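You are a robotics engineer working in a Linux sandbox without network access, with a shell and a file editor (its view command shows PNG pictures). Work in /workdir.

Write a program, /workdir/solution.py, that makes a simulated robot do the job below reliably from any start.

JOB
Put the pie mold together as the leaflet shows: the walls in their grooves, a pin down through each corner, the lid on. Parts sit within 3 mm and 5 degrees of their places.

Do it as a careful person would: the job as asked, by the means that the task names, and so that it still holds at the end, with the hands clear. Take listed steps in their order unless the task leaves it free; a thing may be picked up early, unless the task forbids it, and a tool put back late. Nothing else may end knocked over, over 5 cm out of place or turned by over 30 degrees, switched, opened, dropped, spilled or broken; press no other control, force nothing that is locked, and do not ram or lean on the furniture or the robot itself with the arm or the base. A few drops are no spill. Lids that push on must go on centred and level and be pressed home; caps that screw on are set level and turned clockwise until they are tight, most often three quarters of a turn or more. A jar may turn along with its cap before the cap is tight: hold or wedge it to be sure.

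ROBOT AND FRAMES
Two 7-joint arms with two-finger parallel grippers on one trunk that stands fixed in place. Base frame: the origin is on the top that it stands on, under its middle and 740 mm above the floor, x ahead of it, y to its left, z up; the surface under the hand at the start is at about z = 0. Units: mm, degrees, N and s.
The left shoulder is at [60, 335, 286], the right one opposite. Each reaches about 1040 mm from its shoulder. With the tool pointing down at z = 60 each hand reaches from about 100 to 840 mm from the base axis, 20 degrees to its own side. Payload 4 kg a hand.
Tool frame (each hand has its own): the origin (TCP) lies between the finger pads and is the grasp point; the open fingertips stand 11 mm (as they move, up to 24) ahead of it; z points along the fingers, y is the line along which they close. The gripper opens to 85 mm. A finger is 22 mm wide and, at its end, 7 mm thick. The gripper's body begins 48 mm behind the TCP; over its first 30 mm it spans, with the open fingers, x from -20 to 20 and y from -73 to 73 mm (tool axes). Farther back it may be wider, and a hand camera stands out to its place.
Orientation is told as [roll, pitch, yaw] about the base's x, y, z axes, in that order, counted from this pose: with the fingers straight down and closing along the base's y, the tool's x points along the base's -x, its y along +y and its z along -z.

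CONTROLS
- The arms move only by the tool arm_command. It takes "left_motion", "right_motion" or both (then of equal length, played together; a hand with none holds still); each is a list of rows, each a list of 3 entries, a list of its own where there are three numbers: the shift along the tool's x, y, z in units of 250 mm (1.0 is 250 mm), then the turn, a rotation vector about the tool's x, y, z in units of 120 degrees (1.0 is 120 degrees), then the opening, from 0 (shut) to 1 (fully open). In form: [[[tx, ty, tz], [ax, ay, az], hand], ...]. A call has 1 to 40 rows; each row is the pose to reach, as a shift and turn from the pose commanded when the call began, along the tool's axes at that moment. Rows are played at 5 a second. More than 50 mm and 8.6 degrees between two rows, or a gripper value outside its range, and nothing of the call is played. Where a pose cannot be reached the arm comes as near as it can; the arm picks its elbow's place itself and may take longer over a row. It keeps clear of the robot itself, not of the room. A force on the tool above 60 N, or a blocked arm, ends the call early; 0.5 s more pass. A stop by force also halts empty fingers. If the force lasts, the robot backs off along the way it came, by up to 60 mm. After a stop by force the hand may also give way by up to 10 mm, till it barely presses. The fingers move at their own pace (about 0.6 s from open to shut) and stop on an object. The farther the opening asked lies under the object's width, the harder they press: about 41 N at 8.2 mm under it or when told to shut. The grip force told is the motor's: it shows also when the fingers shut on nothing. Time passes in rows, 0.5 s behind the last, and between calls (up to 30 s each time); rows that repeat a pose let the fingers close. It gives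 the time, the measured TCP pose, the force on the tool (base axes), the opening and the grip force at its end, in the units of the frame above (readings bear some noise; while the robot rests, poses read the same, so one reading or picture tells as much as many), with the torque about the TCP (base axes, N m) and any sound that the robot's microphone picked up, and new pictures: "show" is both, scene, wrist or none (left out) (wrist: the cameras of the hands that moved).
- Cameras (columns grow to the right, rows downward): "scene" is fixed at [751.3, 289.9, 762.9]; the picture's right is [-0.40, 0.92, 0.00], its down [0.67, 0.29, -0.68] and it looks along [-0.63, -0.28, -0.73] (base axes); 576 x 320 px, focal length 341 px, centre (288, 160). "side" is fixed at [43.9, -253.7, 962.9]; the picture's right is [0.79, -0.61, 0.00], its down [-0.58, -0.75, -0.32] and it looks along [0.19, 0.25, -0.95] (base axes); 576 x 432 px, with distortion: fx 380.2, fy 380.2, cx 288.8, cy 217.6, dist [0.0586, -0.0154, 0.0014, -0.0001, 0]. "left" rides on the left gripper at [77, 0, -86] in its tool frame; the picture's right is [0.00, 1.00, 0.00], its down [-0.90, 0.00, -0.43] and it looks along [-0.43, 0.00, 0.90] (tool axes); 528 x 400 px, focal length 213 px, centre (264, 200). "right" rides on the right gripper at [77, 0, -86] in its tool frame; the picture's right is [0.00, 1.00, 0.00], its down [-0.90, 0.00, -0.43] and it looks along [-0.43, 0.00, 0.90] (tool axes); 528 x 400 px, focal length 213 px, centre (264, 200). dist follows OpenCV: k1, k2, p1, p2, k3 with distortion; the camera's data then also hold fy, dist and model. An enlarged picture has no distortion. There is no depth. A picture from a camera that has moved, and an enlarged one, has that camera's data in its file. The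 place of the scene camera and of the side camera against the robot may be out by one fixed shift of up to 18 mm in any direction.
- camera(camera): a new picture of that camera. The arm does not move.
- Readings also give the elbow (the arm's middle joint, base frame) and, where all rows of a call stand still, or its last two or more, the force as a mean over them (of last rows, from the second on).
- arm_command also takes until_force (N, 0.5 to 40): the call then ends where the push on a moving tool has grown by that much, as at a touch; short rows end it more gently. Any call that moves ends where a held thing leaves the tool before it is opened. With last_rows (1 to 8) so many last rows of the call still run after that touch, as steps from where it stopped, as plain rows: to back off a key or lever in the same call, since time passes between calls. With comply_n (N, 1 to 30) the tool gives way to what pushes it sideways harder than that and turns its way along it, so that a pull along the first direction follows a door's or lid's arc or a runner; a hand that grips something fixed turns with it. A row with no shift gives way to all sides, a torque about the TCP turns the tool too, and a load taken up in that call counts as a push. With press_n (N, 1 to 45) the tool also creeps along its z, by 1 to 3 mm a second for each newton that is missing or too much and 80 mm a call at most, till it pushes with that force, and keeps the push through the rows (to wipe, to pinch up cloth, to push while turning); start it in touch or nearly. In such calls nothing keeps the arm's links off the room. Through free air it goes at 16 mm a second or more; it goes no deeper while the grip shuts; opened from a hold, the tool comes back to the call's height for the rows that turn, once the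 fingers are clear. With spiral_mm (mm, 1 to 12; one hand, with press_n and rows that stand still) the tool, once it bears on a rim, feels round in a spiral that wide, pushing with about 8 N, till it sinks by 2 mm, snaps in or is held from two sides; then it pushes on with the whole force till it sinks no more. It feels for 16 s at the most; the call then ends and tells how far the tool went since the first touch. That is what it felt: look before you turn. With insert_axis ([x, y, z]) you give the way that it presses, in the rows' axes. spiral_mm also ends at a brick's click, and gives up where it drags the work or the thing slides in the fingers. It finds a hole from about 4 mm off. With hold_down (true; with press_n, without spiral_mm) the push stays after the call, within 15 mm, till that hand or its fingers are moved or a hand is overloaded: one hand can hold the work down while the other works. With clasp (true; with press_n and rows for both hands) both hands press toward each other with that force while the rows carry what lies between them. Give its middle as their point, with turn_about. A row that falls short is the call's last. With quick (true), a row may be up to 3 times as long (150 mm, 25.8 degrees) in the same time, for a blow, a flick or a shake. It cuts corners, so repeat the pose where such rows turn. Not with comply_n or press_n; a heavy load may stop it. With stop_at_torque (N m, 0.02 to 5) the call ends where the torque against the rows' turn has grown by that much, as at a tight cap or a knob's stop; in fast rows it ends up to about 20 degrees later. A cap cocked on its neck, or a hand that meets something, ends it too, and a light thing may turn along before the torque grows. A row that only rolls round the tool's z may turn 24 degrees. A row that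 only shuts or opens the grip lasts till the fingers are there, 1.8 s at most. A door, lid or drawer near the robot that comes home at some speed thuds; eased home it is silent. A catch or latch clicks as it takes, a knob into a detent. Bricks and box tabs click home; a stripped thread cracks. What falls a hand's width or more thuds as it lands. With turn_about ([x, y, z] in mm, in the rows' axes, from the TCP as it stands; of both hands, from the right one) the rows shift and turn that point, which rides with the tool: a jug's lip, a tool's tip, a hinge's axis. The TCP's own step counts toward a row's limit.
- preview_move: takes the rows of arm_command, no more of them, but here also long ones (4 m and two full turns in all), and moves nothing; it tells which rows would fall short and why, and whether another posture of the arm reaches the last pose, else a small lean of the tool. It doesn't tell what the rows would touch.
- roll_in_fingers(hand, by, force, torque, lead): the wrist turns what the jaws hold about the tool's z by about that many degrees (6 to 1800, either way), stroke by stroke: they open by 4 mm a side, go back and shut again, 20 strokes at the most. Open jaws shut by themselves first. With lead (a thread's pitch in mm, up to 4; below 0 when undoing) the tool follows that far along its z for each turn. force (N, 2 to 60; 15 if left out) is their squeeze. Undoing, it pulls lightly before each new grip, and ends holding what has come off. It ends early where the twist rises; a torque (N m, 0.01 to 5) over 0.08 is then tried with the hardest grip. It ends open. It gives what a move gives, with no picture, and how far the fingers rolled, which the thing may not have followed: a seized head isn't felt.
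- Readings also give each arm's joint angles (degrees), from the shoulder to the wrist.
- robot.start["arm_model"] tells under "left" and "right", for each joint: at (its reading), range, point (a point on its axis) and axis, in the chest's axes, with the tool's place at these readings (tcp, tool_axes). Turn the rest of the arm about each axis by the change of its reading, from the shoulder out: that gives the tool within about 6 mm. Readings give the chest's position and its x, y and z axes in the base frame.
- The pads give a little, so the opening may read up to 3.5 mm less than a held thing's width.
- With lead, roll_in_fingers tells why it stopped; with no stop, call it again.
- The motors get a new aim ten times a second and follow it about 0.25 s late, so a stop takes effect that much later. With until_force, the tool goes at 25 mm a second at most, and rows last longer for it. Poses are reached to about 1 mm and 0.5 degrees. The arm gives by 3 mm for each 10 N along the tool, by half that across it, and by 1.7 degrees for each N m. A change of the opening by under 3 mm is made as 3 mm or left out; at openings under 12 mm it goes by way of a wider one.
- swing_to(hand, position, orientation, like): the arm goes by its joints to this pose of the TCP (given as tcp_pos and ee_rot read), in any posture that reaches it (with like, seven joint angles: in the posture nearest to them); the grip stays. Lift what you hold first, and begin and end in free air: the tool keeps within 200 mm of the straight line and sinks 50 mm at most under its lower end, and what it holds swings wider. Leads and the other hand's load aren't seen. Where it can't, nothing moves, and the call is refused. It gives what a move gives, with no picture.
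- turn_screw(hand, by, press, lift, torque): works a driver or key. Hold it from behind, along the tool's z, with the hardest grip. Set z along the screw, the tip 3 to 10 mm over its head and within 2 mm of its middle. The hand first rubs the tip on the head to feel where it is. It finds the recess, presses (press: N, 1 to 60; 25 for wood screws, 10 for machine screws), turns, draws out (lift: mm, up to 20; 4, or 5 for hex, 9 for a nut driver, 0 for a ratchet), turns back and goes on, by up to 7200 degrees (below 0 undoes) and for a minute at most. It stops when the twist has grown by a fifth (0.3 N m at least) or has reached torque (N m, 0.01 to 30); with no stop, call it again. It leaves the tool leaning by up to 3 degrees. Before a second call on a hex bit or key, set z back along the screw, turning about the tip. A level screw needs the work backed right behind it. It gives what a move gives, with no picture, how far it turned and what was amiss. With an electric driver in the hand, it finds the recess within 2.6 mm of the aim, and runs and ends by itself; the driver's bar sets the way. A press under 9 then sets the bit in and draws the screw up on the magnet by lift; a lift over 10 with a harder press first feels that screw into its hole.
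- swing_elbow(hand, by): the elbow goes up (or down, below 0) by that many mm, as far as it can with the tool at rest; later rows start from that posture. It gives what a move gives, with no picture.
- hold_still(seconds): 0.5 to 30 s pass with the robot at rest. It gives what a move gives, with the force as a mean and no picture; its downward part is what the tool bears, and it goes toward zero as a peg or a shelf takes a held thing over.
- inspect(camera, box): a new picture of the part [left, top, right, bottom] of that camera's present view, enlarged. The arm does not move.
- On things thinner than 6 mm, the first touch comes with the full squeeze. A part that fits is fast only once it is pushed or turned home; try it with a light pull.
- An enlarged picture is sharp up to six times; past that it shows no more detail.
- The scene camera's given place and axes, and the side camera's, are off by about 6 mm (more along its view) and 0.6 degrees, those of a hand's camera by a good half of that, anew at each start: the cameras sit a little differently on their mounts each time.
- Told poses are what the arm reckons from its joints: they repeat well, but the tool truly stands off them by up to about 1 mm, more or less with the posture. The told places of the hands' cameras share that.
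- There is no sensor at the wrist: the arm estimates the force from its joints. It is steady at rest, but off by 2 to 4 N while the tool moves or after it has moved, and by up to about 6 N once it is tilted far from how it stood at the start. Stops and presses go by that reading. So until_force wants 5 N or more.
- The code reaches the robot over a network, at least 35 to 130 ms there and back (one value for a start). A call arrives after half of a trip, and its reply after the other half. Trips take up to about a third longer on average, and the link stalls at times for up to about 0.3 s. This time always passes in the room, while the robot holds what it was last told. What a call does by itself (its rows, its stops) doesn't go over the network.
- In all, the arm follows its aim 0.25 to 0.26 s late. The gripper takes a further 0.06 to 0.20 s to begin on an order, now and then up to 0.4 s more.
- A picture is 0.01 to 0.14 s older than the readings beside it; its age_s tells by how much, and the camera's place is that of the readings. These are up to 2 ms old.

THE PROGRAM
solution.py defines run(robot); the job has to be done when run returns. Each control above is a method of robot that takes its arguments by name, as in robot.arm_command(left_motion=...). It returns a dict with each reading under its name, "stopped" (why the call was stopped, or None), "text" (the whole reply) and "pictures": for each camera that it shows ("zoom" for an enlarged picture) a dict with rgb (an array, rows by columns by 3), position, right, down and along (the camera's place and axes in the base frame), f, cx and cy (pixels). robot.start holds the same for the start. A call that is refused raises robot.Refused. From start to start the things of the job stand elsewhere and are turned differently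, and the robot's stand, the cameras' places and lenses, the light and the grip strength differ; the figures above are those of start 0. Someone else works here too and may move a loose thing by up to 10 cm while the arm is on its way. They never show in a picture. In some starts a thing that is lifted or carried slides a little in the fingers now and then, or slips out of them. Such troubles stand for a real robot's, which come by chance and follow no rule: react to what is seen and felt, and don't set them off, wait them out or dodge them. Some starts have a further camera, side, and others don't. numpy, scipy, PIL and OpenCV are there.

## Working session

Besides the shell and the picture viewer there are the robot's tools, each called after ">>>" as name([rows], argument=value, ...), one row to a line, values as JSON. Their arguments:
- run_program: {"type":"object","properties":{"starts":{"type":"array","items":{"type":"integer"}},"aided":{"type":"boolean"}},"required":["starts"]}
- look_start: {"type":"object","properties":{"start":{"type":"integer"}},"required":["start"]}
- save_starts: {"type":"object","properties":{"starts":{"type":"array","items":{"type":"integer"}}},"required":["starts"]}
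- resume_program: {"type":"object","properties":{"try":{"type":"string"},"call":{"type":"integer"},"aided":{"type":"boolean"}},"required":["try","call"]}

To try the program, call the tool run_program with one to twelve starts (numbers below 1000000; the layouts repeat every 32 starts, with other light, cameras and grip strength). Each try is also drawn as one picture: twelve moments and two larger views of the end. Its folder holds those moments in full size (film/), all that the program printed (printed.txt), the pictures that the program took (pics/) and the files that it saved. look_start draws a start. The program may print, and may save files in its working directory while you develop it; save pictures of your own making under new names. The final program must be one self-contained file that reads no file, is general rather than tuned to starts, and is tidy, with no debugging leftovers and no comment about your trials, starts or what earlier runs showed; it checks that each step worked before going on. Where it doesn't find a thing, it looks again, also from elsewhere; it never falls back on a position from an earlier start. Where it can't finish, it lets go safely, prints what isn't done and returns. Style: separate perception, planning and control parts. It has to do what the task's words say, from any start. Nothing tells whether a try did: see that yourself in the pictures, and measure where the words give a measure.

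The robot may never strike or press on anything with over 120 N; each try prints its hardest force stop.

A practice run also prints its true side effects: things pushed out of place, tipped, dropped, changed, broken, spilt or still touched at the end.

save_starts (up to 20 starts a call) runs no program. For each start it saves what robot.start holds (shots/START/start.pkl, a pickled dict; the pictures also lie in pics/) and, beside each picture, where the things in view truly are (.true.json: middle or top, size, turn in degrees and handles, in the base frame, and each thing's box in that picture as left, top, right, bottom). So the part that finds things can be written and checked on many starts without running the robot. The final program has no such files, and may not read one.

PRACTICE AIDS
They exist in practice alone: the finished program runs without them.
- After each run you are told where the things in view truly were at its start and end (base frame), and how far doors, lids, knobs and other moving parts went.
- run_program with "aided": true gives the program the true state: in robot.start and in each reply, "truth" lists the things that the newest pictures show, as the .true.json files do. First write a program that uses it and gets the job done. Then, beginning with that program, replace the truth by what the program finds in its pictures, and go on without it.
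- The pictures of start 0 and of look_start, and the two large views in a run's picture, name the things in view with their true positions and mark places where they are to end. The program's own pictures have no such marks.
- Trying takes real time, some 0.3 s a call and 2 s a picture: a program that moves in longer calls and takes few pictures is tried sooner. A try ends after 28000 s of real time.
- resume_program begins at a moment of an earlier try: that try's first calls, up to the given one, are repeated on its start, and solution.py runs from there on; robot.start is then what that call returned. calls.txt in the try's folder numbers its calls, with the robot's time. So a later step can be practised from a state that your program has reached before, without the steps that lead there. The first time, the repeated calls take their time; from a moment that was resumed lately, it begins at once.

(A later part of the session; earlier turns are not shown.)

```bash
cd /workdir; head -c 29000 src/70_job.py
```

```text
# ======================================================================================
# The job
# ======================================================================================

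SURVEY_HEIGHT = 430.0
NEAR_STATIONS = [((190, -200), (230, -250)), ((190, -10), (270, -50)), ((440, -10), (290, -50)), ((440, -230), (250, -250)),
                 ((440, 130), (290, 130)), ((440, 380), (290, 380)), ((230, 370), (320, 380)), ((190, 130), (290, 150))]
FAR_STATIONS = [((600, -40), (640, 30)), ((740, 10), (700, 60)), ((700, 170), (700, 80)), ((560, 220), (620, 100))]

# The stops of a part on its way in: how far outward of its place and how far above it. A short wall comes
# down outside the long walls' knuckles and then slides in between them, so that their roundness guides it.
APPROACHES = {LONG_WALL: ((-12, 96), (-12, 20)), LID: ((0, 47), (0, 28), (0, 15)),
              SHORT_WALL: ((17, 96), (17, 58), (17, 34), (3.2, 34), (3.2, 16))}
LEAST_BITE = {LONG_WALL: 14, SHORT_WALL: 14, PIN: 0, LID: 0}
MOST_IDLE_ROUNDS = 32


class Job:
    def __init__(self, robot):
        self.robot = robot  # DEV
        self.troubles = (Setback, robot.Refused, ValueError)
        self.arms = [Arm(robot, "right"), Arm(robot, "left")]
        self.table = Table([arm.chain.root for arm in self.arms])
        self.failed, self.surveys = [], 0

    def room(self):
        return Room(self.table.obstacles(), self.failed)

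    def room_round(self, part):
        """The room without a loose part, and without what it rests on, which the fingers feel for."""
        return Room(self.table.obstacles(part), self.failed, part.bottom + 2)

    @property
    def arm_at_work(self):
        return min(self.arms, key=lambda arm: arm.parked)

    def other(self, arm):
        return self.arms[arm is self.arms[0]]

    def travel(self, arm, goal):
        """Takes one arm somewhere, with the other out of its way."""
        self.other(arm).park(self.room())
        arm.travel(goal, self.room())

    # ---------------------------------------------------------------------------- looking

    def go_and_see(self, arm, eyes, points):
        """Brings the camera to one of the eyes; tells whether that worked."""
        for _ in range(3):
            tool = plan_viewpoint(arm, eyes, points, self.room()) if eyes else None
            if tool is None:
                break
            if not arm.load and arm.grip < FULL_OPENING:
                arm.set_grip(FULL_OPENING)
            try:
                self.travel(arm, tool)
                return True
            except NoRoute:
                eyes = [eye for eye in eyes if np.linalg.norm(eye - (tool @ arm.camera)[:3, 3]) > 70]
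        return False

    def tour(self, stations):
        """Views from the stations; each survey shifts them another way, to see what was hidden before."""
        views, shift = [], 30 * min(self.surveys, 1) * turn(Z, 137 * self.surveys)[:, 0]
        for arm in sorted(self.arms, key=lambda arm: arm.parked):
            for eye, middle in stations:
                ring = [[*middle, 30] + 150 * turn(Z, yaw)[:, 0] for yaw in range(0, 360, 30)]
                eyes = [np.array([*eye, SURVEY_HEIGHT]) + share * shift for share in (1, 0)]
                if (eye[1] > 50) == (arm.side > 0) and self.go_and_see(arm, eyes, ring):
                    views += arm.look_round()
        return views

    def survey(self):
        """Looks over the table, further out too if something is missing, and finds everything anew."""
        table, views = self.table, []
        for arm in self.arms:
            arm.park(self.room())
        for stations in (NEAR_STATIONS, FAR_STATIONS):
            more = self.tour(stations)
            views += more
            if more and self.find_all(views):
                break
        self.surveys += 1
        dump("survey", views, self)  # DEV
        if not table.base:
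            raise Setback("the mold's base is not in sight")

    def find_all(self, views):
        """Finds the things in views of the table, and looks closely at what is on the base. Tells whether nothing is missing."""
        table, held = self.table, [arm.load for arm in self.arms if arm.load]
        if not table.leaflet:
            table.find_leaflet(views)
        table.search_mold(views)
        if not table.base:
            return False
        table.take_stock(views, held)
        if table.placed and not self.inspect_mold(self.arm_at_work):
            table.take_stock(views, held)
        for part in table.in_the_way():
            if not self.examine(self.arm_at_work, part):
                table.dismiss(part)
        table.adopt()
        return not any(table.missing(shape, held) for shape in NAMES)

    def look_from_sides(self, arm, points, across, reach=120):
        """Views of the points from two opposite sides, along the direction across; by the other arm, if this one gets none."""
        views, middle = [], np.mean(points, 0)
        for looker in (arm, self.other(arm)):
            for side in (1, -1):
                eyes = [middle + share * reach * side * turn(Z, bearing) @ across + 220 * Z
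                        for share in (1, 0.5) for bearing in (0, 35, -35, 70, -70)]
                if self.go_and_see(looker, eyes, points):
                    views += looker.look_at(points, margin=20)
            if views:
                break
        return views

    def examine(self, arm, part):
        """Looks closely at a part, from other sides too if need be, and fits it anew. Gives the views, or None if it is not there."""
        along = unit((part.pose[:3, 0] if part.shape is not PIN else part.centre - arm.chain.root) * [1, 1, 0])
        views = []
        for across, reach in ((np.cross(along, Z), 120), (along, 50)):
            views += self.look_from_sides(arm, part.corners, across, reach)
            if views and self.table.refresh(part, views):
                return views
        return None

    def inspect_mold(self, arm):
        """Checks that the placed parts sit in their places; those that do not count as loose. Tells whether it saw them all."""
        table, seen = self.table, True
        points = np.vstack([body.corners for body in table.mold])
        views = self.look_from_sides(arm, points, table.base.pose[:3, :3] @ unit([1, 1.5, 0]))
        snap("inspect", views, table.mold, table.bodies())  # DEV
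        for place in table.check_mold(views):
            part = table.placed[place]
            there = self.examine(arm, part) is not None
            if not there or not table.sits_in(place, part):
                print(f"a {NAMES[place.shape]} does not sit in its place")
                del table.placed[place]
                table.loose += [part] if there else []
            seen &= there
        table.unseat()
        return seen

    def sight_load(self, arm, views, steady=False):
        """Notes how the load sits in the fingers; gives it where it is."""
        arm.load.pose = arm.grasp.clamped(arm.load)
        load = fit_load(arm.carried, arm.pose @ arm.grasp.pads, views, self.table.bodies(), () if steady else arm.slides)
        arm.load.pose = inverse(arm.pose) @ load.pose
        log("   load", descr(load), twist_between(arm.grasp.pads, arm.load.pose @ arm.grasp.tool @ arm.grasp.pads).round(1))  # DEV
        return load

    def sight_mold(self, arm, views, spread):
        match = self.table.locate_mold(views, [arm.carried], spread, 0.6)
        log("   mold %.2f" % match, descr(self.table.base))  # DEV
        snap("sight", views, [arm.carried, *self.table.mold], self.table.bodies())  # DEV
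        if match < 0.3:
            raise Setback("the mold is not where it was")

    def sight(self, arm, place, spread=0.4, steady=False):
        """Sees the load and the mold in the same pictures."""
        views = arm.look_at(np.vstack([arm.carried.corners, self.table.base.corners]), self.near_end(arm, place))
        self.sight_load(arm, views, steady)
        self.sight_mold(arm, views, spread)
        log("   rel", twist_between(place.pose, inverse(self.table.base.pose) @ arm.carried.pose).round(2))  # DEV

    def near_end(self, arm, place):
        """The part of the load that lies toward the camera, as it is now and in its place."""
        cloud = arm.load.cloud
        local = arm.load.shape.cloud[cloud[:, 0] > cloud[:, 0].max() - 50]
        return np.vstack([apply(arm.carried.pose, local), apply(self.table.nearest_goal(place, arm.carried), local)])

    # ---------------------------------------------------------------------------- taking

    def grip(self, arm, part, grasp):
        """Closes in on a part from just over it and takes hold."""
        tool = part.pose @ grasp.entry
        advance = fingertip(grasp.width) - fingertip(grasp.opening)
        arm.settle(backed_off(tool, 26), (0.6, 0.4))
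        grazing = lowest(backed_off(tool, -2), grasp.width) < max(BOARD_TOP, part.bottom) + 6
        if arm.feel(backed_off(tool, -advance - 1) if grazing else tool, 2.0 if grazing else 4.0):
            short = -apply(inverse(tool), arm.pose[:3, 3])[2]
            if not grazing or short + advance > 9:
                raise Setback(f"the fingers met something at a {NAMES[part.shape]}")
            tool = backed_off(tool, max(short + advance + 0.2, 0))
        arm.move(tool)
        arm.set_grip(0)
        log("  grip", arm.name, arm.opening, arm.force)  # DEV
        if not -4 < arm.opening - grasp.width < 2.5 or arm.opening < 0.8:
            arm.set_grip(grasp.opening)
            raise Setback(f"the fingers missed a {NAMES[part.shape]}")
        arm.load = Body(part.shape, grasp.clamped(Body(part.shape, inverse(arm.pose) @ part.pose)))
        arm.grasp, arm.misses = grasp, 0

    def pick(self, arm, part, grasp, views):
        self.failed.append(part.pose @ grasp.entry)
        self.travel(arm, backed_off(part.pose @ grasp.entry, 95))
        above = arm.look_at(part.corners, margin=20)
        guesses = [Body(part.shape, part.pose @ pose(along * X)) for along in (0, -10, 10)]
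        check = max((polish(guess, above, self.table.bodies(part), rough_belief(guess, 0.5), 0.7) for guess in guesses), key=lambda fit: fit.match)
        log("  hover", descr(check))  # DEV
        snap("hover", above, [check], self.table.bodies(part))  # DEV
        if check.match < 0.3 or np.linalg.norm(check.centre - part.centre) > 5:
            raise Setback(f"a {NAMES[part.shape]} has moved")
        polish(part, views + above, self.table.bodies(part), rough_belief(part, 0.4), 0.6)
        log("  final", descr(part))  # DEV
        arm.set_grip(grasp.opening)
        self.grip(arm, part, grasp)
        self.failed.pop()
        self.table.loose.remove(part)
        if part.shape is PIN:
            self.sight_load(arm, arm.look_at(arm.carried.corners), steady=True)
        arm.move(shifted(arm.aim, 32 * Z), 8.0)

    def loosen(self, part):
        """For a part that the fingers cannot take as it lies: slides it clear, or has the mold round it taken apart."""
        way = plan_drag(part, self.arms, self.room_round(part), self.table)
        if way:
            _, arm, tool, shift = way
            log("drag", descr(part), arm.name, shift.round(), tool[:3, 3].round(), tool[:3, 2].round(2))  # DEV
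            self.failed.append(tool)
            self.travel(arm, backed_off(tool, 95))
            arm.set_grip(0)
            if not arm.feel(backed_off(tool, 12), 5.0) and arm.feel(backed_off(tool, -12), 1.5, 8.0):
                arm.wipe(shift)
                part.pose = shifted(part.pose, shift)
            arm.withdraw()
        elif self.table.placed and part in self.table.in_the_way():
            self.table.give_up_places()
        else:
            self.table.phantoms.append(part)
            raise Setback(f"a {NAMES[part.shape]} cannot be taken")

    def fetch(self):
        """Picks up a part that is wanted, from the top down. Gives the arm that holds it, or None if it only prepared for that."""
        table = self.table

        def plan(part):
            return plan_pick(part, table.goals(part.shape) if part.shape is table.due else [], self.arms, self.room_round(part))

        def reluctance(part):
            return 60 * max(SURE_MATCH[part.shape] - part.match, 0) - part.centre[2] * (part in table.in_the_way())

        plans = [(plan(part) or (200, self.arm_at_work, None), part) for part in table.wanted()]
        if not plans:
            table.phantoms = []
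            raise Setback(f"no {NAMES[table.due]} is in sight")
        (cost, arm, _), part = min(plans, key=lambda option: option[0][0] + reluctance(option[1]))
        log("fit", descr(part), arm.name, "%.1f" % cost)  # DEV
        views = self.examine(arm, part)
        if not views:
            table.dismiss(part)
            raise Setback(f"a {NAMES[part.shape]} is not where it seemed")
        table.adopt()
        if part not in table.loose:
            return None
        way = plan(part)
        if not way:
            self.loosen(part)
            return None
        self.pick(way[1], part, way[2], views)
        return way[1]

    def hand_over(self, giver):
        """Passes a wall that was lying to the other hand, which takes it by its upper edge. Gives the arm that then holds it."""
        taker, shape = self.other(giver), giver.load.shape
        way = giver.misses < 2 and plan_meeting(shape, giver, giver.grasp, taker, self.table.goals(shape), self.room())
        if not way:
            return giver
        _, meeting, take = way
        giver.misses += 1
        self.travel(giver, meeting @ inverse(giver.load.pose))
        wall = self.sight_load(giver, giver.look_at(giver.carried.corners))
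        taker.set_grip(take.opening)
        taker.travel(backed_off(wall.pose @ take.tool, 90), Room([*self.table.obstacles(), giver.hand, wall]))
        views = taker.look_at(wall.corners)
        polish(wall, views, [giver.hand], Belief(wall.pose, (2, 2, 2, 1, 1, 1), pose(wall.centre)), 0.6)
        log("  taker sees", descr(wall), twist_between(giver.carried.pose, wall.pose).round(1))  # DEV
        snap("taker", views, [wall], [giver.hand])  # DEV
        self.grip(taker, wall, take)
        giver.load = None
        giver.set_grip(FULL_OPENING)
        giver.move(backed_off(giver.aim, 90), 20.0)
        return taker

    # ---------------------------------------------------------------------------- putting

    def over_mouth(self, arm, mouth, yaw, height):
        """The tool's pose with the held pin upright and its point at a height over a bore's mouth."""
        return pose(mouth.pose[:3, 3] + height * Z, turn(Z, yaw)) @ inverse(arm.load.pose)

    def sight_point(self, arm, mouth, yaw):
        """Brings a held pin high over a bore and notes where its point is."""
        self.travel(arm, self.over_mouth(arm, mouth, yaw, 50))
        views = arm.look_at(arm.carried.corners, arm.carried.pose[None, :3, 3])
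        pin = self.sight_load(arm, views[:1])
        fit_point(pin, arm.pose @ arm.grasp.pads, views[1])
        snap("point", views, [pin], [])  # DEV
        arm.load.pose = inverse(arm.pose) @ pin.pose

    def thread_pin(self, arm, mouth, yaw, depths):
        """Lowers a pin into a bore, by way of the depths. Tells whether it reached the last of them."""
        arm.settle(self.over_mouth(arm, mouth, yaw, 50), (1, 0.3))
        if arm.feel(self.over_mouth(arm, mouth, yaw, 14), 4.0, 8.0):
            return False
        views = arm.look_at(arm.carried.corners, mouth.corners)
        pin = fit_load(arm.carried, arm.pose @ arm.grasp.pads, views[:1], self.table.bodies(), arm.slides)
        if np.linalg.norm(pin.centre - arm.carried.centre) > 2.5 or not fit_mouth(mouth, views[1], [arm.carried]):
            log("   slid or no bore", pin.centre - arm.carried.centre)  # DEV
            return False
        snap("bore", views, [arm.carried, mouth], [])  # DEV
        arm.settle(self.over_mouth(arm, mouth, yaw, 6), (0.25, 0.15))
        *stages, goal = (self.over_mouth(arm, mouth, yaw, -depth) for depth in depths)
        if not all(map(arm.peck, stages)):
            return False
        arm.feel(shifted(goal, -3.5 * Z), 1.5, 8.0)
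        return (arm.pose - goal)[2, 3] < 5

    def insert_pin(self, arm, place, spin):
        """Lowers a pin through the two knuckles of a corner. Tells whether it went home."""
        yaw = heading(self.table.goal(place, spin)[:3, 0])
        self.sight_point(arm, self.table.mouth(place), yaw)
        self.sight_mold(arm, arm.look_at(np.vstack([body.corners for body in self.table.mold])), 1.0)
        return self.thread_pin(arm, self.table.mouth(place), yaw, (10, 32, PIN_SHAFT))

    def stow_pin(self, arm):
        """Stands the held pin in a free socket. Tells whether that worked."""
        spots = list(itertools.product(self.table.free_sockets(), range(0, 360, 30)))
        best = plan_delivery(arm, [pose(socket.pose[:3, 3], turn(Z, yaw)) for socket, yaw in spots], self.room()) if spots else None
        if best is None:
            return False
        socket, yaw = spots[best]
        mouth = Body(SOCKET_MOUTH, pose((*socket.pose[:2, 3], BOARD_TOP + SOCKET_DEPTH)))
        self.sight_point(arm, mouth, yaw)
        if not self.thread_pin(arm, mouth, yaw, (10, SOCKET_DEPTH)):
            self.table.sockets.remove(socket)
            self.table.fixtures.append(socket)
            raise Setback("a corner pin does not go into a socket")
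        self.table.loose.append(self.let_go(arm))
        return True

    def stand_on_rim(self, arm, tool):
        """Stands a wall beside its groove, which levels it in the fingers and tells how high it is held."""
        slid = -arm.slides[0]
        arm.feel(shifted(tool, -(12 + slid) * Z), 1.5, 9.0)
        goal, wall = tool @ arm.load.pose, arm.carried.pose
        pitch = goal[:3, 1] * (twist_between(wall, goal)[3:] @ goal[:3, 1])
        wall = twisted_about(wall, np.concatenate([np.zeros(3), pitch]), (arm.pose @ arm.grasp.pads)[:3, 3])
        rise = goal[2, 3] - wall[2, 3]
        log("   rim: pitch %.1f rise %.1f" % (pitch @ goal[:3, 1], rise))  # DEV
        if rise < -9:
            return False
        arm.load.pose = inverse(arm.pose) @ shifted(wall, rise * Z)
        arm.aim = arm.pose
        arm.move(shifted(arm.aim, 3 * Z))
        return rise < 4 + slid

    def insert(self, arm, place, spin):
        """Lowers the load into its place, looking at both on the way. Tells whether it went home."""
        def tool(outward, height):
            return self.table.target(place, spin) @ pose((0, outward, height)) @ inverse(arm.load.pose)

        stops = APPROACHES[place.shape]
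        self.travel(arm, tool(*stops[0]))
        self.sight(arm, place, 1.0)
        if arm.bite < LEAST_BITE[place.shape]:
            return False
        for stop, onward in zip(stops, stops[1:]):
            arm.settle(tool(*stop))
            if arm.feel(tool(*onward), 4.0 if onward[1] < stop[1] else 1.5, 8.0):
                return False
            self.sight(arm, place)
        arm.settle(tool(*stops[-1]))
        if place.shape in WALLS:
            rim = BOARD_TOP - GROOVE_FLOOR
            if not self.stand_on_rim(arm, tool(stops[-1][0], rim)):
                return False
            arm.settle(tool(0, rim + 3))
            self.sight(arm, place, steady=True)
            arm.settle(tool(0, rim + 2.5))
        left = arm.ease_down(tool(0, 0))
        log("   left %.1f" % left)  # DEV
        return left < 2

    def let_go(self, arm):
        """Opens the fingers and takes the hand away. Gives the part as it was left."""
        arm.check_load()
        arm.aim = arm.pose
        part, arm.load = arm.carried, None
        part.match = SURE_MATCH[part.shape]
        arm.set_grip(arm.grasp.release)
        arm.move(backed_off(arm.aim, 35), 10.0)
        arm.rise(CRUISE + 30)
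        return part

    def set_down(self, arm):
        """Stands the load on a bare spot of the table; a pin goes into a socket if there is one."""
        if arm.load.shape is PIN and not arm.grasp.flat and self.stow_pin(arm):
            return
        rest = plan_rest(arm, self.arms, self.table)
        if rest is None:
            raise Setback(f"there is no room to put a {NAMES[arm.load.shape]} down")
        log("  set down at", rest[:3, 3].round(), heading(rest[:3, 0]))  # DEV
        self.travel(arm, shifted(rest @ inverse(arm.load.pose), CRUISE * Z))
        self.sight_load(arm, arm.look_at(arm.carried.corners))
        tool = rest @ inverse(arm.load.pose)
        arm.settle(shifted(tool, CRUISE * Z), (1, 0.4))
        if not arm.feel(shifted(tool, 14 * Z), 5.0):
            arm.feel(shifted(tool, -5 * Z), 1.0, 8.0)
            arm.aim = arm.pose
        if arm.pose[2, 3] > tool[2, 3] + BOARD_TOP + 4:
            raise Setback("something lies on the spot that seemed bare")
        self.table.loose.append(self.let_go(arm))

    def lower(self, arm):
        """Lets the load down on whatever is under it."""
        arm.feel(shifted(arm.aim, -(lowest(arm.aim, arm.opening, arm.load) + 4) * Z), 4.0, 8.0)
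        self.table.loose.append(self.let_go(arm))

    def deliver(self, arm):
        """Puts the load in its place; or down, if it is not its turn or it has to be taken anew."""
        keep(self)  # DEV
        table, shape = self.table, arm.load.shape
        ways, goals = [(place, spin) for place in table.open_places(shape) for spin in place.turns], table.goals(shape)
        ready = shape is table.due and not table.in_the_way() and not arm.grasp.flat
        while ready and arm.misses < 4 and arm.bite >= LEAST_BITE[shape]:
            best = plan_delivery(arm, goals, self.room())
            if best is None:
                break
            self.failed.append(goals[best] @ inverse(arm.load.pose))
            arm.misses += 1
            if (self.insert_pin if shape is PIN else self.insert)(arm, *ways[best]):
                self.failed.pop()
                table.placed[ways[best][0]] = self.let_go(arm)
                if not self.inspect_mold(arm):
                    raise Setback("a part of the mold has gone from its place")
                return
            arm.withdraw()
            if arm.misses % 2 == 0 or not arm.load:
                raise Setback(f"a {NAMES[shape]} does not go in")
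        self.set_down(arm)

    # ---------------------------------------------------------------------------- the steps

    def step(self):
        keep(self)  # DEV
        arm = next((arm for arm in self.arms if arm.load), None) or self.fetch()
        if arm:
            self.deliver(self.hand_over(arm) if arm.grasp.flat and arm.load.shape in WALLS else arm)

    def work(self):
        """Fits part after part; after a setback it draws back and looks anew. Gives up when the mold has long ceased to grow."""
        record, idle_rounds, fresh = 0, 0, False
        fresh = bool(RESUME)  # DEV
        while idle_rounds < MOST_IDLE_ROUNDS and (self.table.due or not fresh):
            try:
                if not fresh:
                    for arm in sorted(self.arms, key=lambda arm: bool(arm.load)):
                        arm.withdraw()
                    self.survey()
                if self.table.due:
                    self.step()
                fresh = True
            except self.troubles as setback:
                print("setback:", setback)
                log("SETBACK", setback, __import__("traceback").format_exc() if isinstance(setback, ValueError) else "")  # DEV
                fresh = False
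            idle_rounds = 0 if len(self.table.placed) > record else idle_rounds + (1 if fresh else 2)
            record = max(record, len(self.table.placed))

    def finish(self):
        """Leaves both hands empty and clear, and says what is not done."""
        for arm, get_rid_of_load in itertools.product(self.arms, (self.set_down, self.lower)):
            try:
                arm.withdraw()
                if arm.load:
                    get_rid_of_load(arm)
            except self.troubles as setback:
                print("setback:", setback)
        undone = [NAMES[place.shape] for place in PLACES if place not in self.table.placed]
        print("not in place: " + ", ".join(undone) if undone else "the pie mold is together")


def run(robot):
    dev_start(robot)  # DEV
    job = Job(robot)
    if dev_restore(job): return  # DEV
    for arm in job.arms:
        arm.calibrate()
    job.work()
    job.finish()
```

```bash
cd /workdir; cat src/40_search.py
```

```text
# ======================================================================================
# Perception: searching the table for the parts
# ======================================================================================

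RESTING_LEANS = {LID: (0,), LONG_WALL: (0, 95, -90), SHORT_WALL: (0, 95, -80)}
SURE_MATCH = {LID: 0.58, LONG_WALL: 0.43, SHORT_WALL: 0.43, PIN: 0.57}


def resting(shape, axes, floor):
    """The pose with these axes that has the shape's middle over the origin and its lowest point on floor."""
    middle = axes @ shape.centre
    return pose([-middle[0], -middle[1], floor - (shape.skeleton @ axes[2]).min()], axes)


def stances(shape):
    """The ways in which a part may stand or lie on the table or a board."""
    if shape is LEAFLET:
        return [pose(3 * Z, turn(X, -30))]
    if shape not in NAMES:
        return [np.eye(4)]
    return [resting(shape, turn(X, lean), floor) for lean in RESTING_LEANS[shape] for floor in (0, BOARD_TOP)]


def odd_stances(shape):
    """The ways in which a dropped part may have come to rest against something, or on top of the mold."""
    tips = [turn(turn(Z, bearing) @ X, 28) for bearing in range(0, 180 if shape is LID else 360, 45)]
    faces = [turn(X, lean) for lean in RESTING_LEANS[shape]]
    return [resting(shape, tip @ face, BOARD_TOP) for face in faces for tip in tips] + [resting(shape, face, WALL_HEIGHT) for face in faces]


def level_edges(shape, stance, count=64):
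    """An even choice of the level edges that show from above."""
    eyes = [apply(inverse(stance), [x, y, 450.0]) for x in (-150, 150) for y in (-150, 150)]
    points, along, _ = (np.concatenate(column) for column in zip(*map(shape.outline, eyes)))
    points, along = apply(stance, points), along @ stance[:3, :3].T
    level = np.flatnonzero((np.abs(along[:, 2]) < 0.3) & (points[:, 2] < 100))
    picked = level[np.linspace(0, len(level) - 1, count).astype(int)]
    return points[picked], along[picked]


def unexplained_edges(view, bodies):
    """The view's edge pixels, and their directions, that belong to none of the bodies."""
    taken = np.zeros(view.size[::-1], np.uint8)
    for body in filter(view.may_see, bodies):
        _, pixels, normals, depth, _ = view.outline(body, bodies)
        reach = normals[:, ::-1] * [-0.6, 0.6] * (body.shape.spacing * view.focal / depth)[:, None]
        cv2.polylines(taken, np.stack([pixels - reach, pixels + reach], 1).round().astype(np.int32), False, 1, 3)
    pixels, tangents = view.edgels
    keep = taken[pixels[:, 1].astype(int), pixels[:, 0].astype(int)] == 0
    return pixels[keep], tangents[keep]


class Relief:
    """How well the views agree that a level edge runs there, in percent, cell by cell over a piece of the table."""

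    CELL, STOREY = 3.0, 6.0

    def __init__(self, views, region, known):
        self.low, self.known = np.asarray(region[0], float), known
        self.size = np.ceil((region[1] - self.low) / self.CELL).astype(int)
        self.shots = {}
        for view in views:
            self.shots.setdefault(view.shot, {})[view] = unexplained_edges(view, known)
        self.levels = {}

    def level(self, storey):
        if storey not in self.levels:
            height = storey * self.STOREY
            coarse = np.maximum(self.size // 6, 2)
            spots = np.dstack(np.meshgrid(*((np.arange(n) + 0.5) / n for n in coarse))) * self.size * self.CELL + self.low
            spots = np.insert(spots.reshape(-1, 2), 2, height, axis=1)
            large = [body for body in self.known if body.shape.bounds[1, 2] > 150]
            votes, voters = np.zeros((DIRECTIONS, *self.size[::-1]), np.float32), np.float32(1)
            for edges in self.shots.values():
                seen = np.any([view.sees(spots, large) for view in edges], 0).reshape(coarse[::-1])
                if seen.any():
                    seen = cv2.resize(seen.astype(np.float32), tuple(self.size))
                    votes += self._laid_out(edges, height) * seen
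                    voters = voters + seen
            self.levels[storey] = np.round(100 * votes / voters).astype(np.int8)
        return self.levels[storey]

    def _laid_out(self, edges, height):
        """The edges of one shot on a level, less what their clutter would match by chance."""
        layers = np.zeros((DIRECTIONS, *self.size[::-1]), np.float32)
        for view, (pixels, tangents) in edges.items():
            points = view.on_level(pixels, height)[:, :2]
            along = view.on_level(pixels + tangents, height)[:, :2] - points
            cells = np.round((points - self.low) / self.CELL).astype(int)
            inside = ((cells >= 0) & (cells < self.size)).all(1)
            for slack in (-0.3, 0.3):
                layers[direction_bin(along[inside], slack), cells[inside, 1], cells[inside, 0]] = 1
        for layer in layers:
            layer[:] = np.minimum(2.2 * cv2.GaussianBlur(layer, (0, 0), 1.0), 1)
            layer -= 0.7 * cv2.blur(layer, (13, 13))
        return layers

    def candidates(self, shape, stance, count):
        """The bodies, in a stance shifted and turned on the table, that fit the edges best."""
        points, along = level_edges(shape, stance)
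        pad = int(np.abs(points[:, :2]).max() * 1.5 / self.CELL) + 1
        storeys = np.round(points[:, 2] / self.STOREY).astype(int)
        padded = {s: np.pad(self.level(s), ((0, 0), (pad, pad), (pad, pad))) for s in set(storeys)}
        yaws = np.arange(0, 180 if shape in (BASE, LID) else 360, np.clip(400 / shape.radius, 2, 7.5))
        fits = np.zeros((len(yaws), *self.size[::-1]), np.int16)
        for fit, yaw in zip(fits, yaws):
            axes = turn(Z, yaw)
            cells = np.round((points @ axes.T)[:, :2] / self.CELL).astype(int) + pad
            for storey, direction, (x, y) in zip(storeys, direction_bin(along @ axes.T), cells):
                fit += padded[storey][direction, y:y + self.size[1], x:x + self.size[0]]
        found = []
        for _ in range(count):
            index, y, x = np.unravel_index(fits.argmax(), fits.shape)
            found.append(Body(shape, pose([*(self.low + self.CELL * np.array([x, y])), 0], turn(Z, yaws[index])) @ stance))
            near = int(0.4 * shape.radius / self.CELL)
            fits[(index + np.arange(-4, 5)) % len(yaws), max(y - near, 0):y + near, max(x - near, 0):x + near] = 0
        return found


def edge_match(views, bodies, tolerance, others=(), pivot=np.zeros(3), twists=np.zeros((1, 6)), count=80):
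    """How well the bodies' outlines lie on edges, after each of the twists about the pivot."""
    axes = Rotation.from_rotvec(twists[:, 3:], degrees=True).as_matrix()
    found, total = np.zeros(len(twists)), len(bodies[0].shape.edges) / 8
    for view, body in itertools.product(views, bodies):
        points, _, normals, depth, weights = view.outline(body, others)
        if len(points) < 8:
            continue
        share = max(1.0, len(points) / count)
        picked = np.arange(0, len(points) - 0.5, share).astype(int)
        back = inverse(view.shot.pose)
        local = (points[picked] - pivot) @ (back[:3, :3] @ axes).transpose(0, 2, 1) + apply(back, pivot + twists[:, :3])[:, None]
        pixels = np.clip(np.round(view.middle + view.focal * local[..., :2] / local[..., 2:]), 0, view.size - 1).astype(int)
        away = view.chamfer[direction_bin(normals[picked, ::-1] * [1, -1]), pixels[..., 1], pixels[..., 0]] / 4
        spread = np.maximum(tolerance * view.focal / depth[picked], 1.0)
        found += share * (1 / (1 + (away / spread) ** 2)) @ weights[picked]
        total += share * weights[picked].sum()
    return found / total


def shake_into_place(bodies, views, belief, tolerances, others=(), samples=200):
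    """A random search that moves the bodies together and narrows down on the best match. Gives that match."""
    random = np.random.default_rng(0)
    cover, gone, pivot = belief.scatter @ belief.scatter.T, np.zeros(6), belief.pivot
    stiffness = belief.stiffness(pivot)
    for tolerance in tolerances:
        twists = random.multivariate_normal(np.zeros(6), cover, samples)
        twists[0] = 0
        match = edge_match(views, bodies, tolerance, others, pivot + gone[:3], twists)
        stray = (((gone + twists) @ stiffness) * (gone + twists)).sum(1)
        best = twists[np.argsort(0.002 * stray - match)[:samples // 10]]
        step = np.average(best, 0, weights=1 / (1 + np.arange(len(best))))
        for body in bodies:
            body.pose = twisted_about(body.pose, step, pivot + gone[:3])
        cover, gone = 0.3 * cover + 0.7 * np.cov(best.T) + 0.3 * np.outer(step, step), gone + step
    return match.max()


def camera_error(views, tool):
    """How the camera truly sits against the place told for it, from views of the open fingers."""
    told, spreads = views[0].shot.pose, np.array([3, 3, 6, 0.35, 0.35, 0.35])
    fits = [Body(OPEN_FINGERS, shifted(tool, depth * told[:3, 2])) for depth in (-7, 0, 7)]
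    for fingers in fits:
        shake_into_place([fingers], views, Belief(tool, spreads, told), np.geomspace(3, 0.4, 10), samples=400)
        adjust([fingers], views, Belief(tool, 3 * spreads, told), np.geomspace(0.6, 0.2, 8))
    best = max(fits, key=lambda fingers: edge_match(views, [fingers], 0.4)[0])
    return inverse(told) @ tool @ inverse(best.pose) @ told


def best_views(views, body, count, others=()):
    """The views that show the body largest, one from each shot."""
    def worth(view):
        points = apply(body.pose, body.shape.skeleton[::max(1, len(body.shape.skeleton) // 20)])
        return view.sees(points, others).mean() ** 2 * view.focal / np.linalg.norm(view.eye - body.centre)

    ranked = sorted(((worth(view), i) for i, view in enumerate(views) if view.may_see(body)), reverse=True)
    chosen = {}
    for value, index in ranked:
        if value > 0.15 * ranked[0][0]:
            chosen.setdefault(views[index].shot, views[index])
    return list(chosen.values())[:count]


def overlap(first, second):
    """Whether two bodies claim the same room."""
    if np.linalg.norm(first.centre - second.centre) > first.shape.radius + second.shape.radius:
        return False
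    inside = np.abs(apply(inverse(second.pose) @ first.pose, first.shape.skeleton) - second.shape.centre)
    return (inside < (second.shape.bounds[1] - second.shape.bounds[0]) / 2 + 2).all(1).mean() > 0.3


def lies_on(upper, lower):
    """Whether one part would be in the way of lifting another. Of a pin, only the head counts."""
    cloud = lower.cloud[(lower.shape.cloud[:, 2] > PIN_SHAFT) | (lower.shape is not PIN)]
    return upper is not lower and upper.hides(cloud + 2 * Z, lower.centre + 1e4 * Z).mean() > 0.025


def distinct(bodies, count, rivals=1):
    """The first count of the bodies, with no more than rivals of them in the same room."""
    chosen = []
    for body in bodies:
        if len(chosen) < count and sum(overlap(body, other) for other in chosen) < rivals:
            chosen.append(body)
    return chosen


def before_leaflet(points, known):
    """Whether the points are neither a drawing on the leaflet nor beyond it, where the table ends."""
    return all((LEAFLET.distance(apply(inverse(other.pose), points)) < 5).mean() < 0.2
               and apply(inverse(level(other.pose)), points)[:, 1].max() < BACKDROP.bounds[0, 1]
               for other in known if other.shape is LEAFLET)


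def plausible(body, known):
    """Whether the body rests on or near the table without cutting through it or the known bodies."""
    cloud = body.cloud
    cuts = [(other.shape.distance(apply(inverse(other.pose), cloud)) < min(-1.2, 2 - other.shape.spacing / 2)).mean()
            for other in known if other is not body and other.shape is not SOCKET and other.clearance(cloud) < 0]
    return -12 < cloud[:, 2].min() < 92 and sum(cuts) < 0.03 and before_leaflet(cloud, known)


def shows_grey(views, body, others):
    """The share of a body that looks grey. Upright steel mirrors the wood, so only what lies flat is judged."""
    if body.shape not in (BASE, LID) and not (body.shape in WALLS and body.lean > 45):
        return 1.0
    points, shares = body.cloud[::11], []
    for view in best_views(views, body, 5, others):
        x, y = view.project(points[view.sees(points, others)])[0].round().astype(int).T
        shares += list(view.grey[y, x])
    return np.mean(shares) if shares else 0.0


def fit_load(load, pads, views, others, slides=()):
    """The load where views show it in the fingers. If slides are given, it may have slid down by one of them or tipped."""
    pin, spin, steady = load.shape is PIN, 3.0 if load.shape is LID else 0.2, len(slides) == 0
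    across = unit(pads[:3, 1] * [1, 1, 0])
    upright = pose(pads[:3, 3], np.stack([np.cross(across, Z), across, Z], 1))

    def fit(slide, tip, along, down, pitch):
        body = Body(load.shape, twisted_about(load.pose, np.concatenate([-slide * Z, tip * across]), pads[:3, 3]))
        belief = Belief(body.pose, (0.1 if pin and not steady else along, 0.25, down, 0.3, 0.05 if pin else pitch, spin), upright)
        adjust([body], views, belief, [*np.geomspace(1.6, 0.3, 7), 0.3, 0.25, 0.25], others, trust_size=not pin)
        body.match = edge_match(views, [body], 0.35, others, count=300)[0]
        return body

    if steady:
        return fit(0, 0, 1.5, 0.2, 0.3)
    held = fit(0, 0, 1.0, 0.7, 0.6)
    moved = [fit(slide, 0, 1.2, 6, 0.7) for slide in slides]
    moved += [fit(0, tip, 1.2, 2, 5) for tip in (-15, -10, -5, 5, 10, 15) if not pin]
    moved = [body for body in moved if (load.centre - body.centre)[2] < max(slides) + 3]
    best = max([held, *moved], key=lambda body: body.match)
    shift, swivel = np.linalg.norm(best.centre - held.centre), gap(best.pose, held.pose)[1]
    log("   load held %.2f" % held.match, "slid", [("%.2f" % b.match, "%.1f" % (b.centre - load.centre)[2]) for b in moved])  # DEV
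    return best if shift > 2.5 or swivel > 2 or best.match > held.match + 0.04 else held


def fit_point(pin, pads, view):
    """Tips a held pin between the pads until its point lies where the view shows it."""
    axis, across = pin.pose[:3, 2], pads[:3, 1]
    across = across * np.sign(np.cross(across, axis) @ (view.eye - pin.centre))
    toward = np.cross(across, axis)
    point = pose(pin.pose[:3, 3], np.stack([toward, across, axis], 1))
    points, along = apply(point, PIN_POINT.edges[:, :3]), PIN_POINT.edges[:, 3:6] @ point[:3, :3].T
    normals = unit(view.project(points + 0.1 * along)[0] - view.project(points)[0])[:, ::-1] * [-1, 1]
    twists = np.array([[0, 0, 0, *(tip * across + lean * toward)] for tip in np.arange(-10, 10, 0.1) for lean in np.arange(-1, 1.05, 0.1)])
    moved = (points - pads[:3, 3]) @ Rotation.from_rotvec(twists[:, 3:], degrees=True).as_matrix().transpose(0, 2, 1) + pads[:3, 3]
    strength = view.edge_strength(view.project(moved)[0], normals)
    sure = strength / (strength + 8 * view.grain)
    cone, right = PIN_POINT.edges[:, 0] > 0, PIN_POINT.edges[:, 1] > 0
    fits = np.prod([sure[:, chosen].mean(1) for chosen in (cone & right, cone & ~right, ~cone)], 0) ** (1 / 3)
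    fits /= 1 + (np.linalg.norm(twists, axis=1) / 12) ** 2
    best = twists[fits.argmax()]
    log("   point %.1f %.1f %.2f" % (best[3:] @ across, best[3:] @ toward, fits.max()), "second %.2f" % fits[np.abs((twists - best)[:, 3:] @ across) > 1].max())  # DEV
    if fits.max() > 0.2:
        pin.pose = twisted_about(pin.pose, best, pads[:3, 3])


def fit_mouth(mouth, view, others):
    """Shifts the mouth of a bore, level with the table, onto its picture. Tells whether it shows there."""
    belief = Belief(mouth.pose, (1.7, 1.7, 0.01, 0.01, 0.01, 0.01))
    shake_into_place([mouth], [view], belief, (1.0, 0.6, 0.4, 0.3), others)
    adjust([mouth], [view], belief, (0.4, 0.3, 0.2, 0.2), others)
    log("   bore", (mouth.pose - belief.anchor)[:2, 3].round(1), "%.2f" % edge_match([view], [mouth], 0.3, others)[0])  # DEV
    return edge_match([view], [mouth], 0.3, others)[0] > 0.35


def flipped(body):
    """The poses in which a wall fills the same room the other way round."""
    return [Body(body.shape, twisted_about(body.pose, np.concatenate([np.zeros(3), 180 * axis]), body.centre)) for axis in body.pose[:3, :3].T]


def rough_belief(body, wide=1.0):
    """How far a thing on the table may truly be from a rough pose."""
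    across, spin = 3 * wide, 200 / body.shape.radius * wide
    if body.shape not in (*NAMES, LEAFLET):
        return Belief(level(body.pose), (across, across, 1.0, 0.25, 0.25, spin))
    if body.shape is PIN:
        head, sink = pose(apply(body.pose, PIN_HEAD_MIDDLE * Z)), body.pose[2, 3] - BOARD_TOP
        if body.lean < 30 and -15 < sink < 6:
            return Belief(shifted(body.pose, -sink * Z), (across, across, 0.1, 1.5, 1.5, 6), head)
        return Belief(body.pose, (across, across, across, 6, 6, 6), head)
    lean = {LEAFLET: 0.7, LID: 2.5 + min(body.lean, 20) / 4}.get(body.shape, 6.0) * wide
    return Belief(body.pose, (across, across, across, lean, lean, spin), pose(body.centre))


def polish(body, views, others, belief=None, finest=1.0):
    """Fits a roughly placed body to the views and notes how well it matches."""
    belief = belief or rough_belief(body)
    views = best_views(views, body, 6, others) if len(views) > 4 else views
    shake_into_place([body], views, belief, np.geomspace(3.5, 1.3 * finest, 7), others)
    adjust([body], views, belief, finest * np.array([1.5, 1.2, 1, 1, 1]), others)
    body.match = edge_match(views, [body], 1.2 * finest, others)[0]
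    return body


def right_way_round(body, views, others, finest=1.0):
    """The best fit of a wall among the ways round that it may be."""
    rivals = [polish(rival, views, others, finest=finest) for rival in flipped(body)] if body.shape in WALLS else []
    return max([body, *rivals], key=lambda rival: rival.match)


def search(shape, views, region, known, count=1, hints=(), phantoms=()):
    """Up to count bodies of this shape in the region, the likeliest first, leaving out the known ones.

    What looks like one of the phantoms, which a close look did not find, counts for less.
    """
    def worth(body):
        doubts = sum(other.shape is shape and np.linalg.norm(other.centre - body.centre) < 8 for other in phantoms)
        return body.match * min(1, 0.3 + shows_grey(views, body, known)) - 0.1 * doubts

    def best(bodies, most, rivals=1):
        return distinct(sorted(bodies, key=worth, reverse=True), most, rivals)

    def fitted(guesses):
        guesses = [body for body in guesses if not any(overlap(body, other) for other in known)]
        for body in guesses:
            body.match = shake_into_place([body], best_views(views, body, 4, known), rough_belief(body), (3, 2), known, 120)
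        guesses = [polish(body, views, known) for body in best(guesses, 3 + 3 * count, 2)]
        return [body for body in guesses if shape is LEAFLET or plausible(body, known)]

    if shape is PIN:
        fits = search_pins(views, region, known)
    else:
        relief = Relief(views, region, known)
        guesses = [body for stance in stances(shape) for body in relief.candidates(shape, stance, 12 if shape is LEAFLET else 2 + 2 * count)]
        fits = fitted(guesses + [Body(shape, hint.pose) for hint in hints if hint.shape is shape])
        if shape in NAMES and sum(worth(body) > SURE_MATCH[shape] for body in best(fits, count)) < count:
            fits += fitted([body for stance in odd_stances(shape) for body in relief.candidates(shape, stance, 1 + count)])
    found = [right_way_round(body, views, known) for body in best(fits, count)]
    for body in found:
        body.match = worth(body)
    return found


def shows_brass(views, pin, others):
    """The share of the views in which the pin's head, where they can see it, looks like brass."""
    head = apply(pin.pose, [PIN_HEAD_MIDDLE * Z])
    shares = []
    for view in views:
        spots = head + 3.5 * np.array([X, -X, Y, -Y]) @ view.shot.pose[:3, :3].T
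        x, y = view.project(spots[view.sees(spots, others)])[0].round().astype(int).T
        shares += list(view.brass[y, x])
    return np.mean(shares) if shares else 0.0


def brass_heads(views, region, known):
    """The middles of the pins' heads that at least two shots agree on, with their votes."""
    screens = [body for body in known if body.shape.bounds[1, 2] > 150]
    points = []
    for view in views:
        _, _, stats, middles = cv2.connectedComponentsWithStats(view.brass.astype(np.uint8))
        for area, middle in zip(stats[1:, cv2.CC_STAT_AREA], middles[1:]):
            line = np.array([view.on_level(middle, height) for height in range(4, 120, 2)])
            size = area * (view.project(line[0])[1] / view.focal) ** 2
            if 50 < size < 1200 and view.sees(line[:1], screens)[0]:
                points.append(line)
    points = np.concatenate(points or [np.zeros((0, 3))])
    points = points[((points[:, :2] > region[0]) & (points[:, :2] < region[1])).all(1)]
    votes, voters = {}, {}
    for view in views:
        pixels, depth = view.project(points)
        seen = view.sees(points, screens + [body for body in known if body.shape in NAMES])
        x, y = np.clip(pixels.round(), 0, view.size - 1).astype(int).T
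        inside = cv2.distanceTransform((view.brass | view.glare).astype(np.uint8), cv2.DIST_L2, 3)[y, x] * depth / view.focal
        votes[view.shot] = np.maximum(votes.get(view.shot, 0), seen * np.sqrt(np.minimum(inside / 6, 1)))
        voters[view.shot] = np.maximum(voters.get(view.shot, 0), seen)
    support = sum(votes.values()) / (sum(voters.values()) + 1.0) * (sum(vote > 0 for vote in votes.values()) >= 2)
    heads = []
    while len(points) and support.max() > 0.35:
        best = support.argmax()
        near = np.linalg.norm(points - points[best], axis=1) < 28
        heads.append((points[near & (support > 0.9 * support[best])].mean(0), support[best]))
        support[near] = 0
    return heads


def search_pins(views, region, known):
    """All pins in the region, standing or lying, the likeliest first, leaving out the known ones."""
    pins = []
    for head, support in brass_heads(views, region, known):
        stands = [np.eye(3)] if head[2] > 40 else [turn(Z, yaw) @ turn(Y, 85) for yaw in range(0, 360, 10)]
        guesses = [Body(PIN, pose(head - PIN_HEAD_MIDDLE * axes[:, 2], axes)) for axes in stands]
        if before_leaflet(head[None], known) and not any(other.shape is PIN and other.clearance(head[None]) < 3 for other in known):
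            near = best_views(views, guesses[0], 6, known)
            pin = max(guesses, key=lambda guess: edge_match(near, [guess], 2.5, known)[0])
            polish(pin, views, [*known, Body(SOCKET, pin.pose)] if pin.lean < 30 else known, rough_belief(pin, 0.4))
            pin.match = support
            pins.append(pin)
    return pins
```

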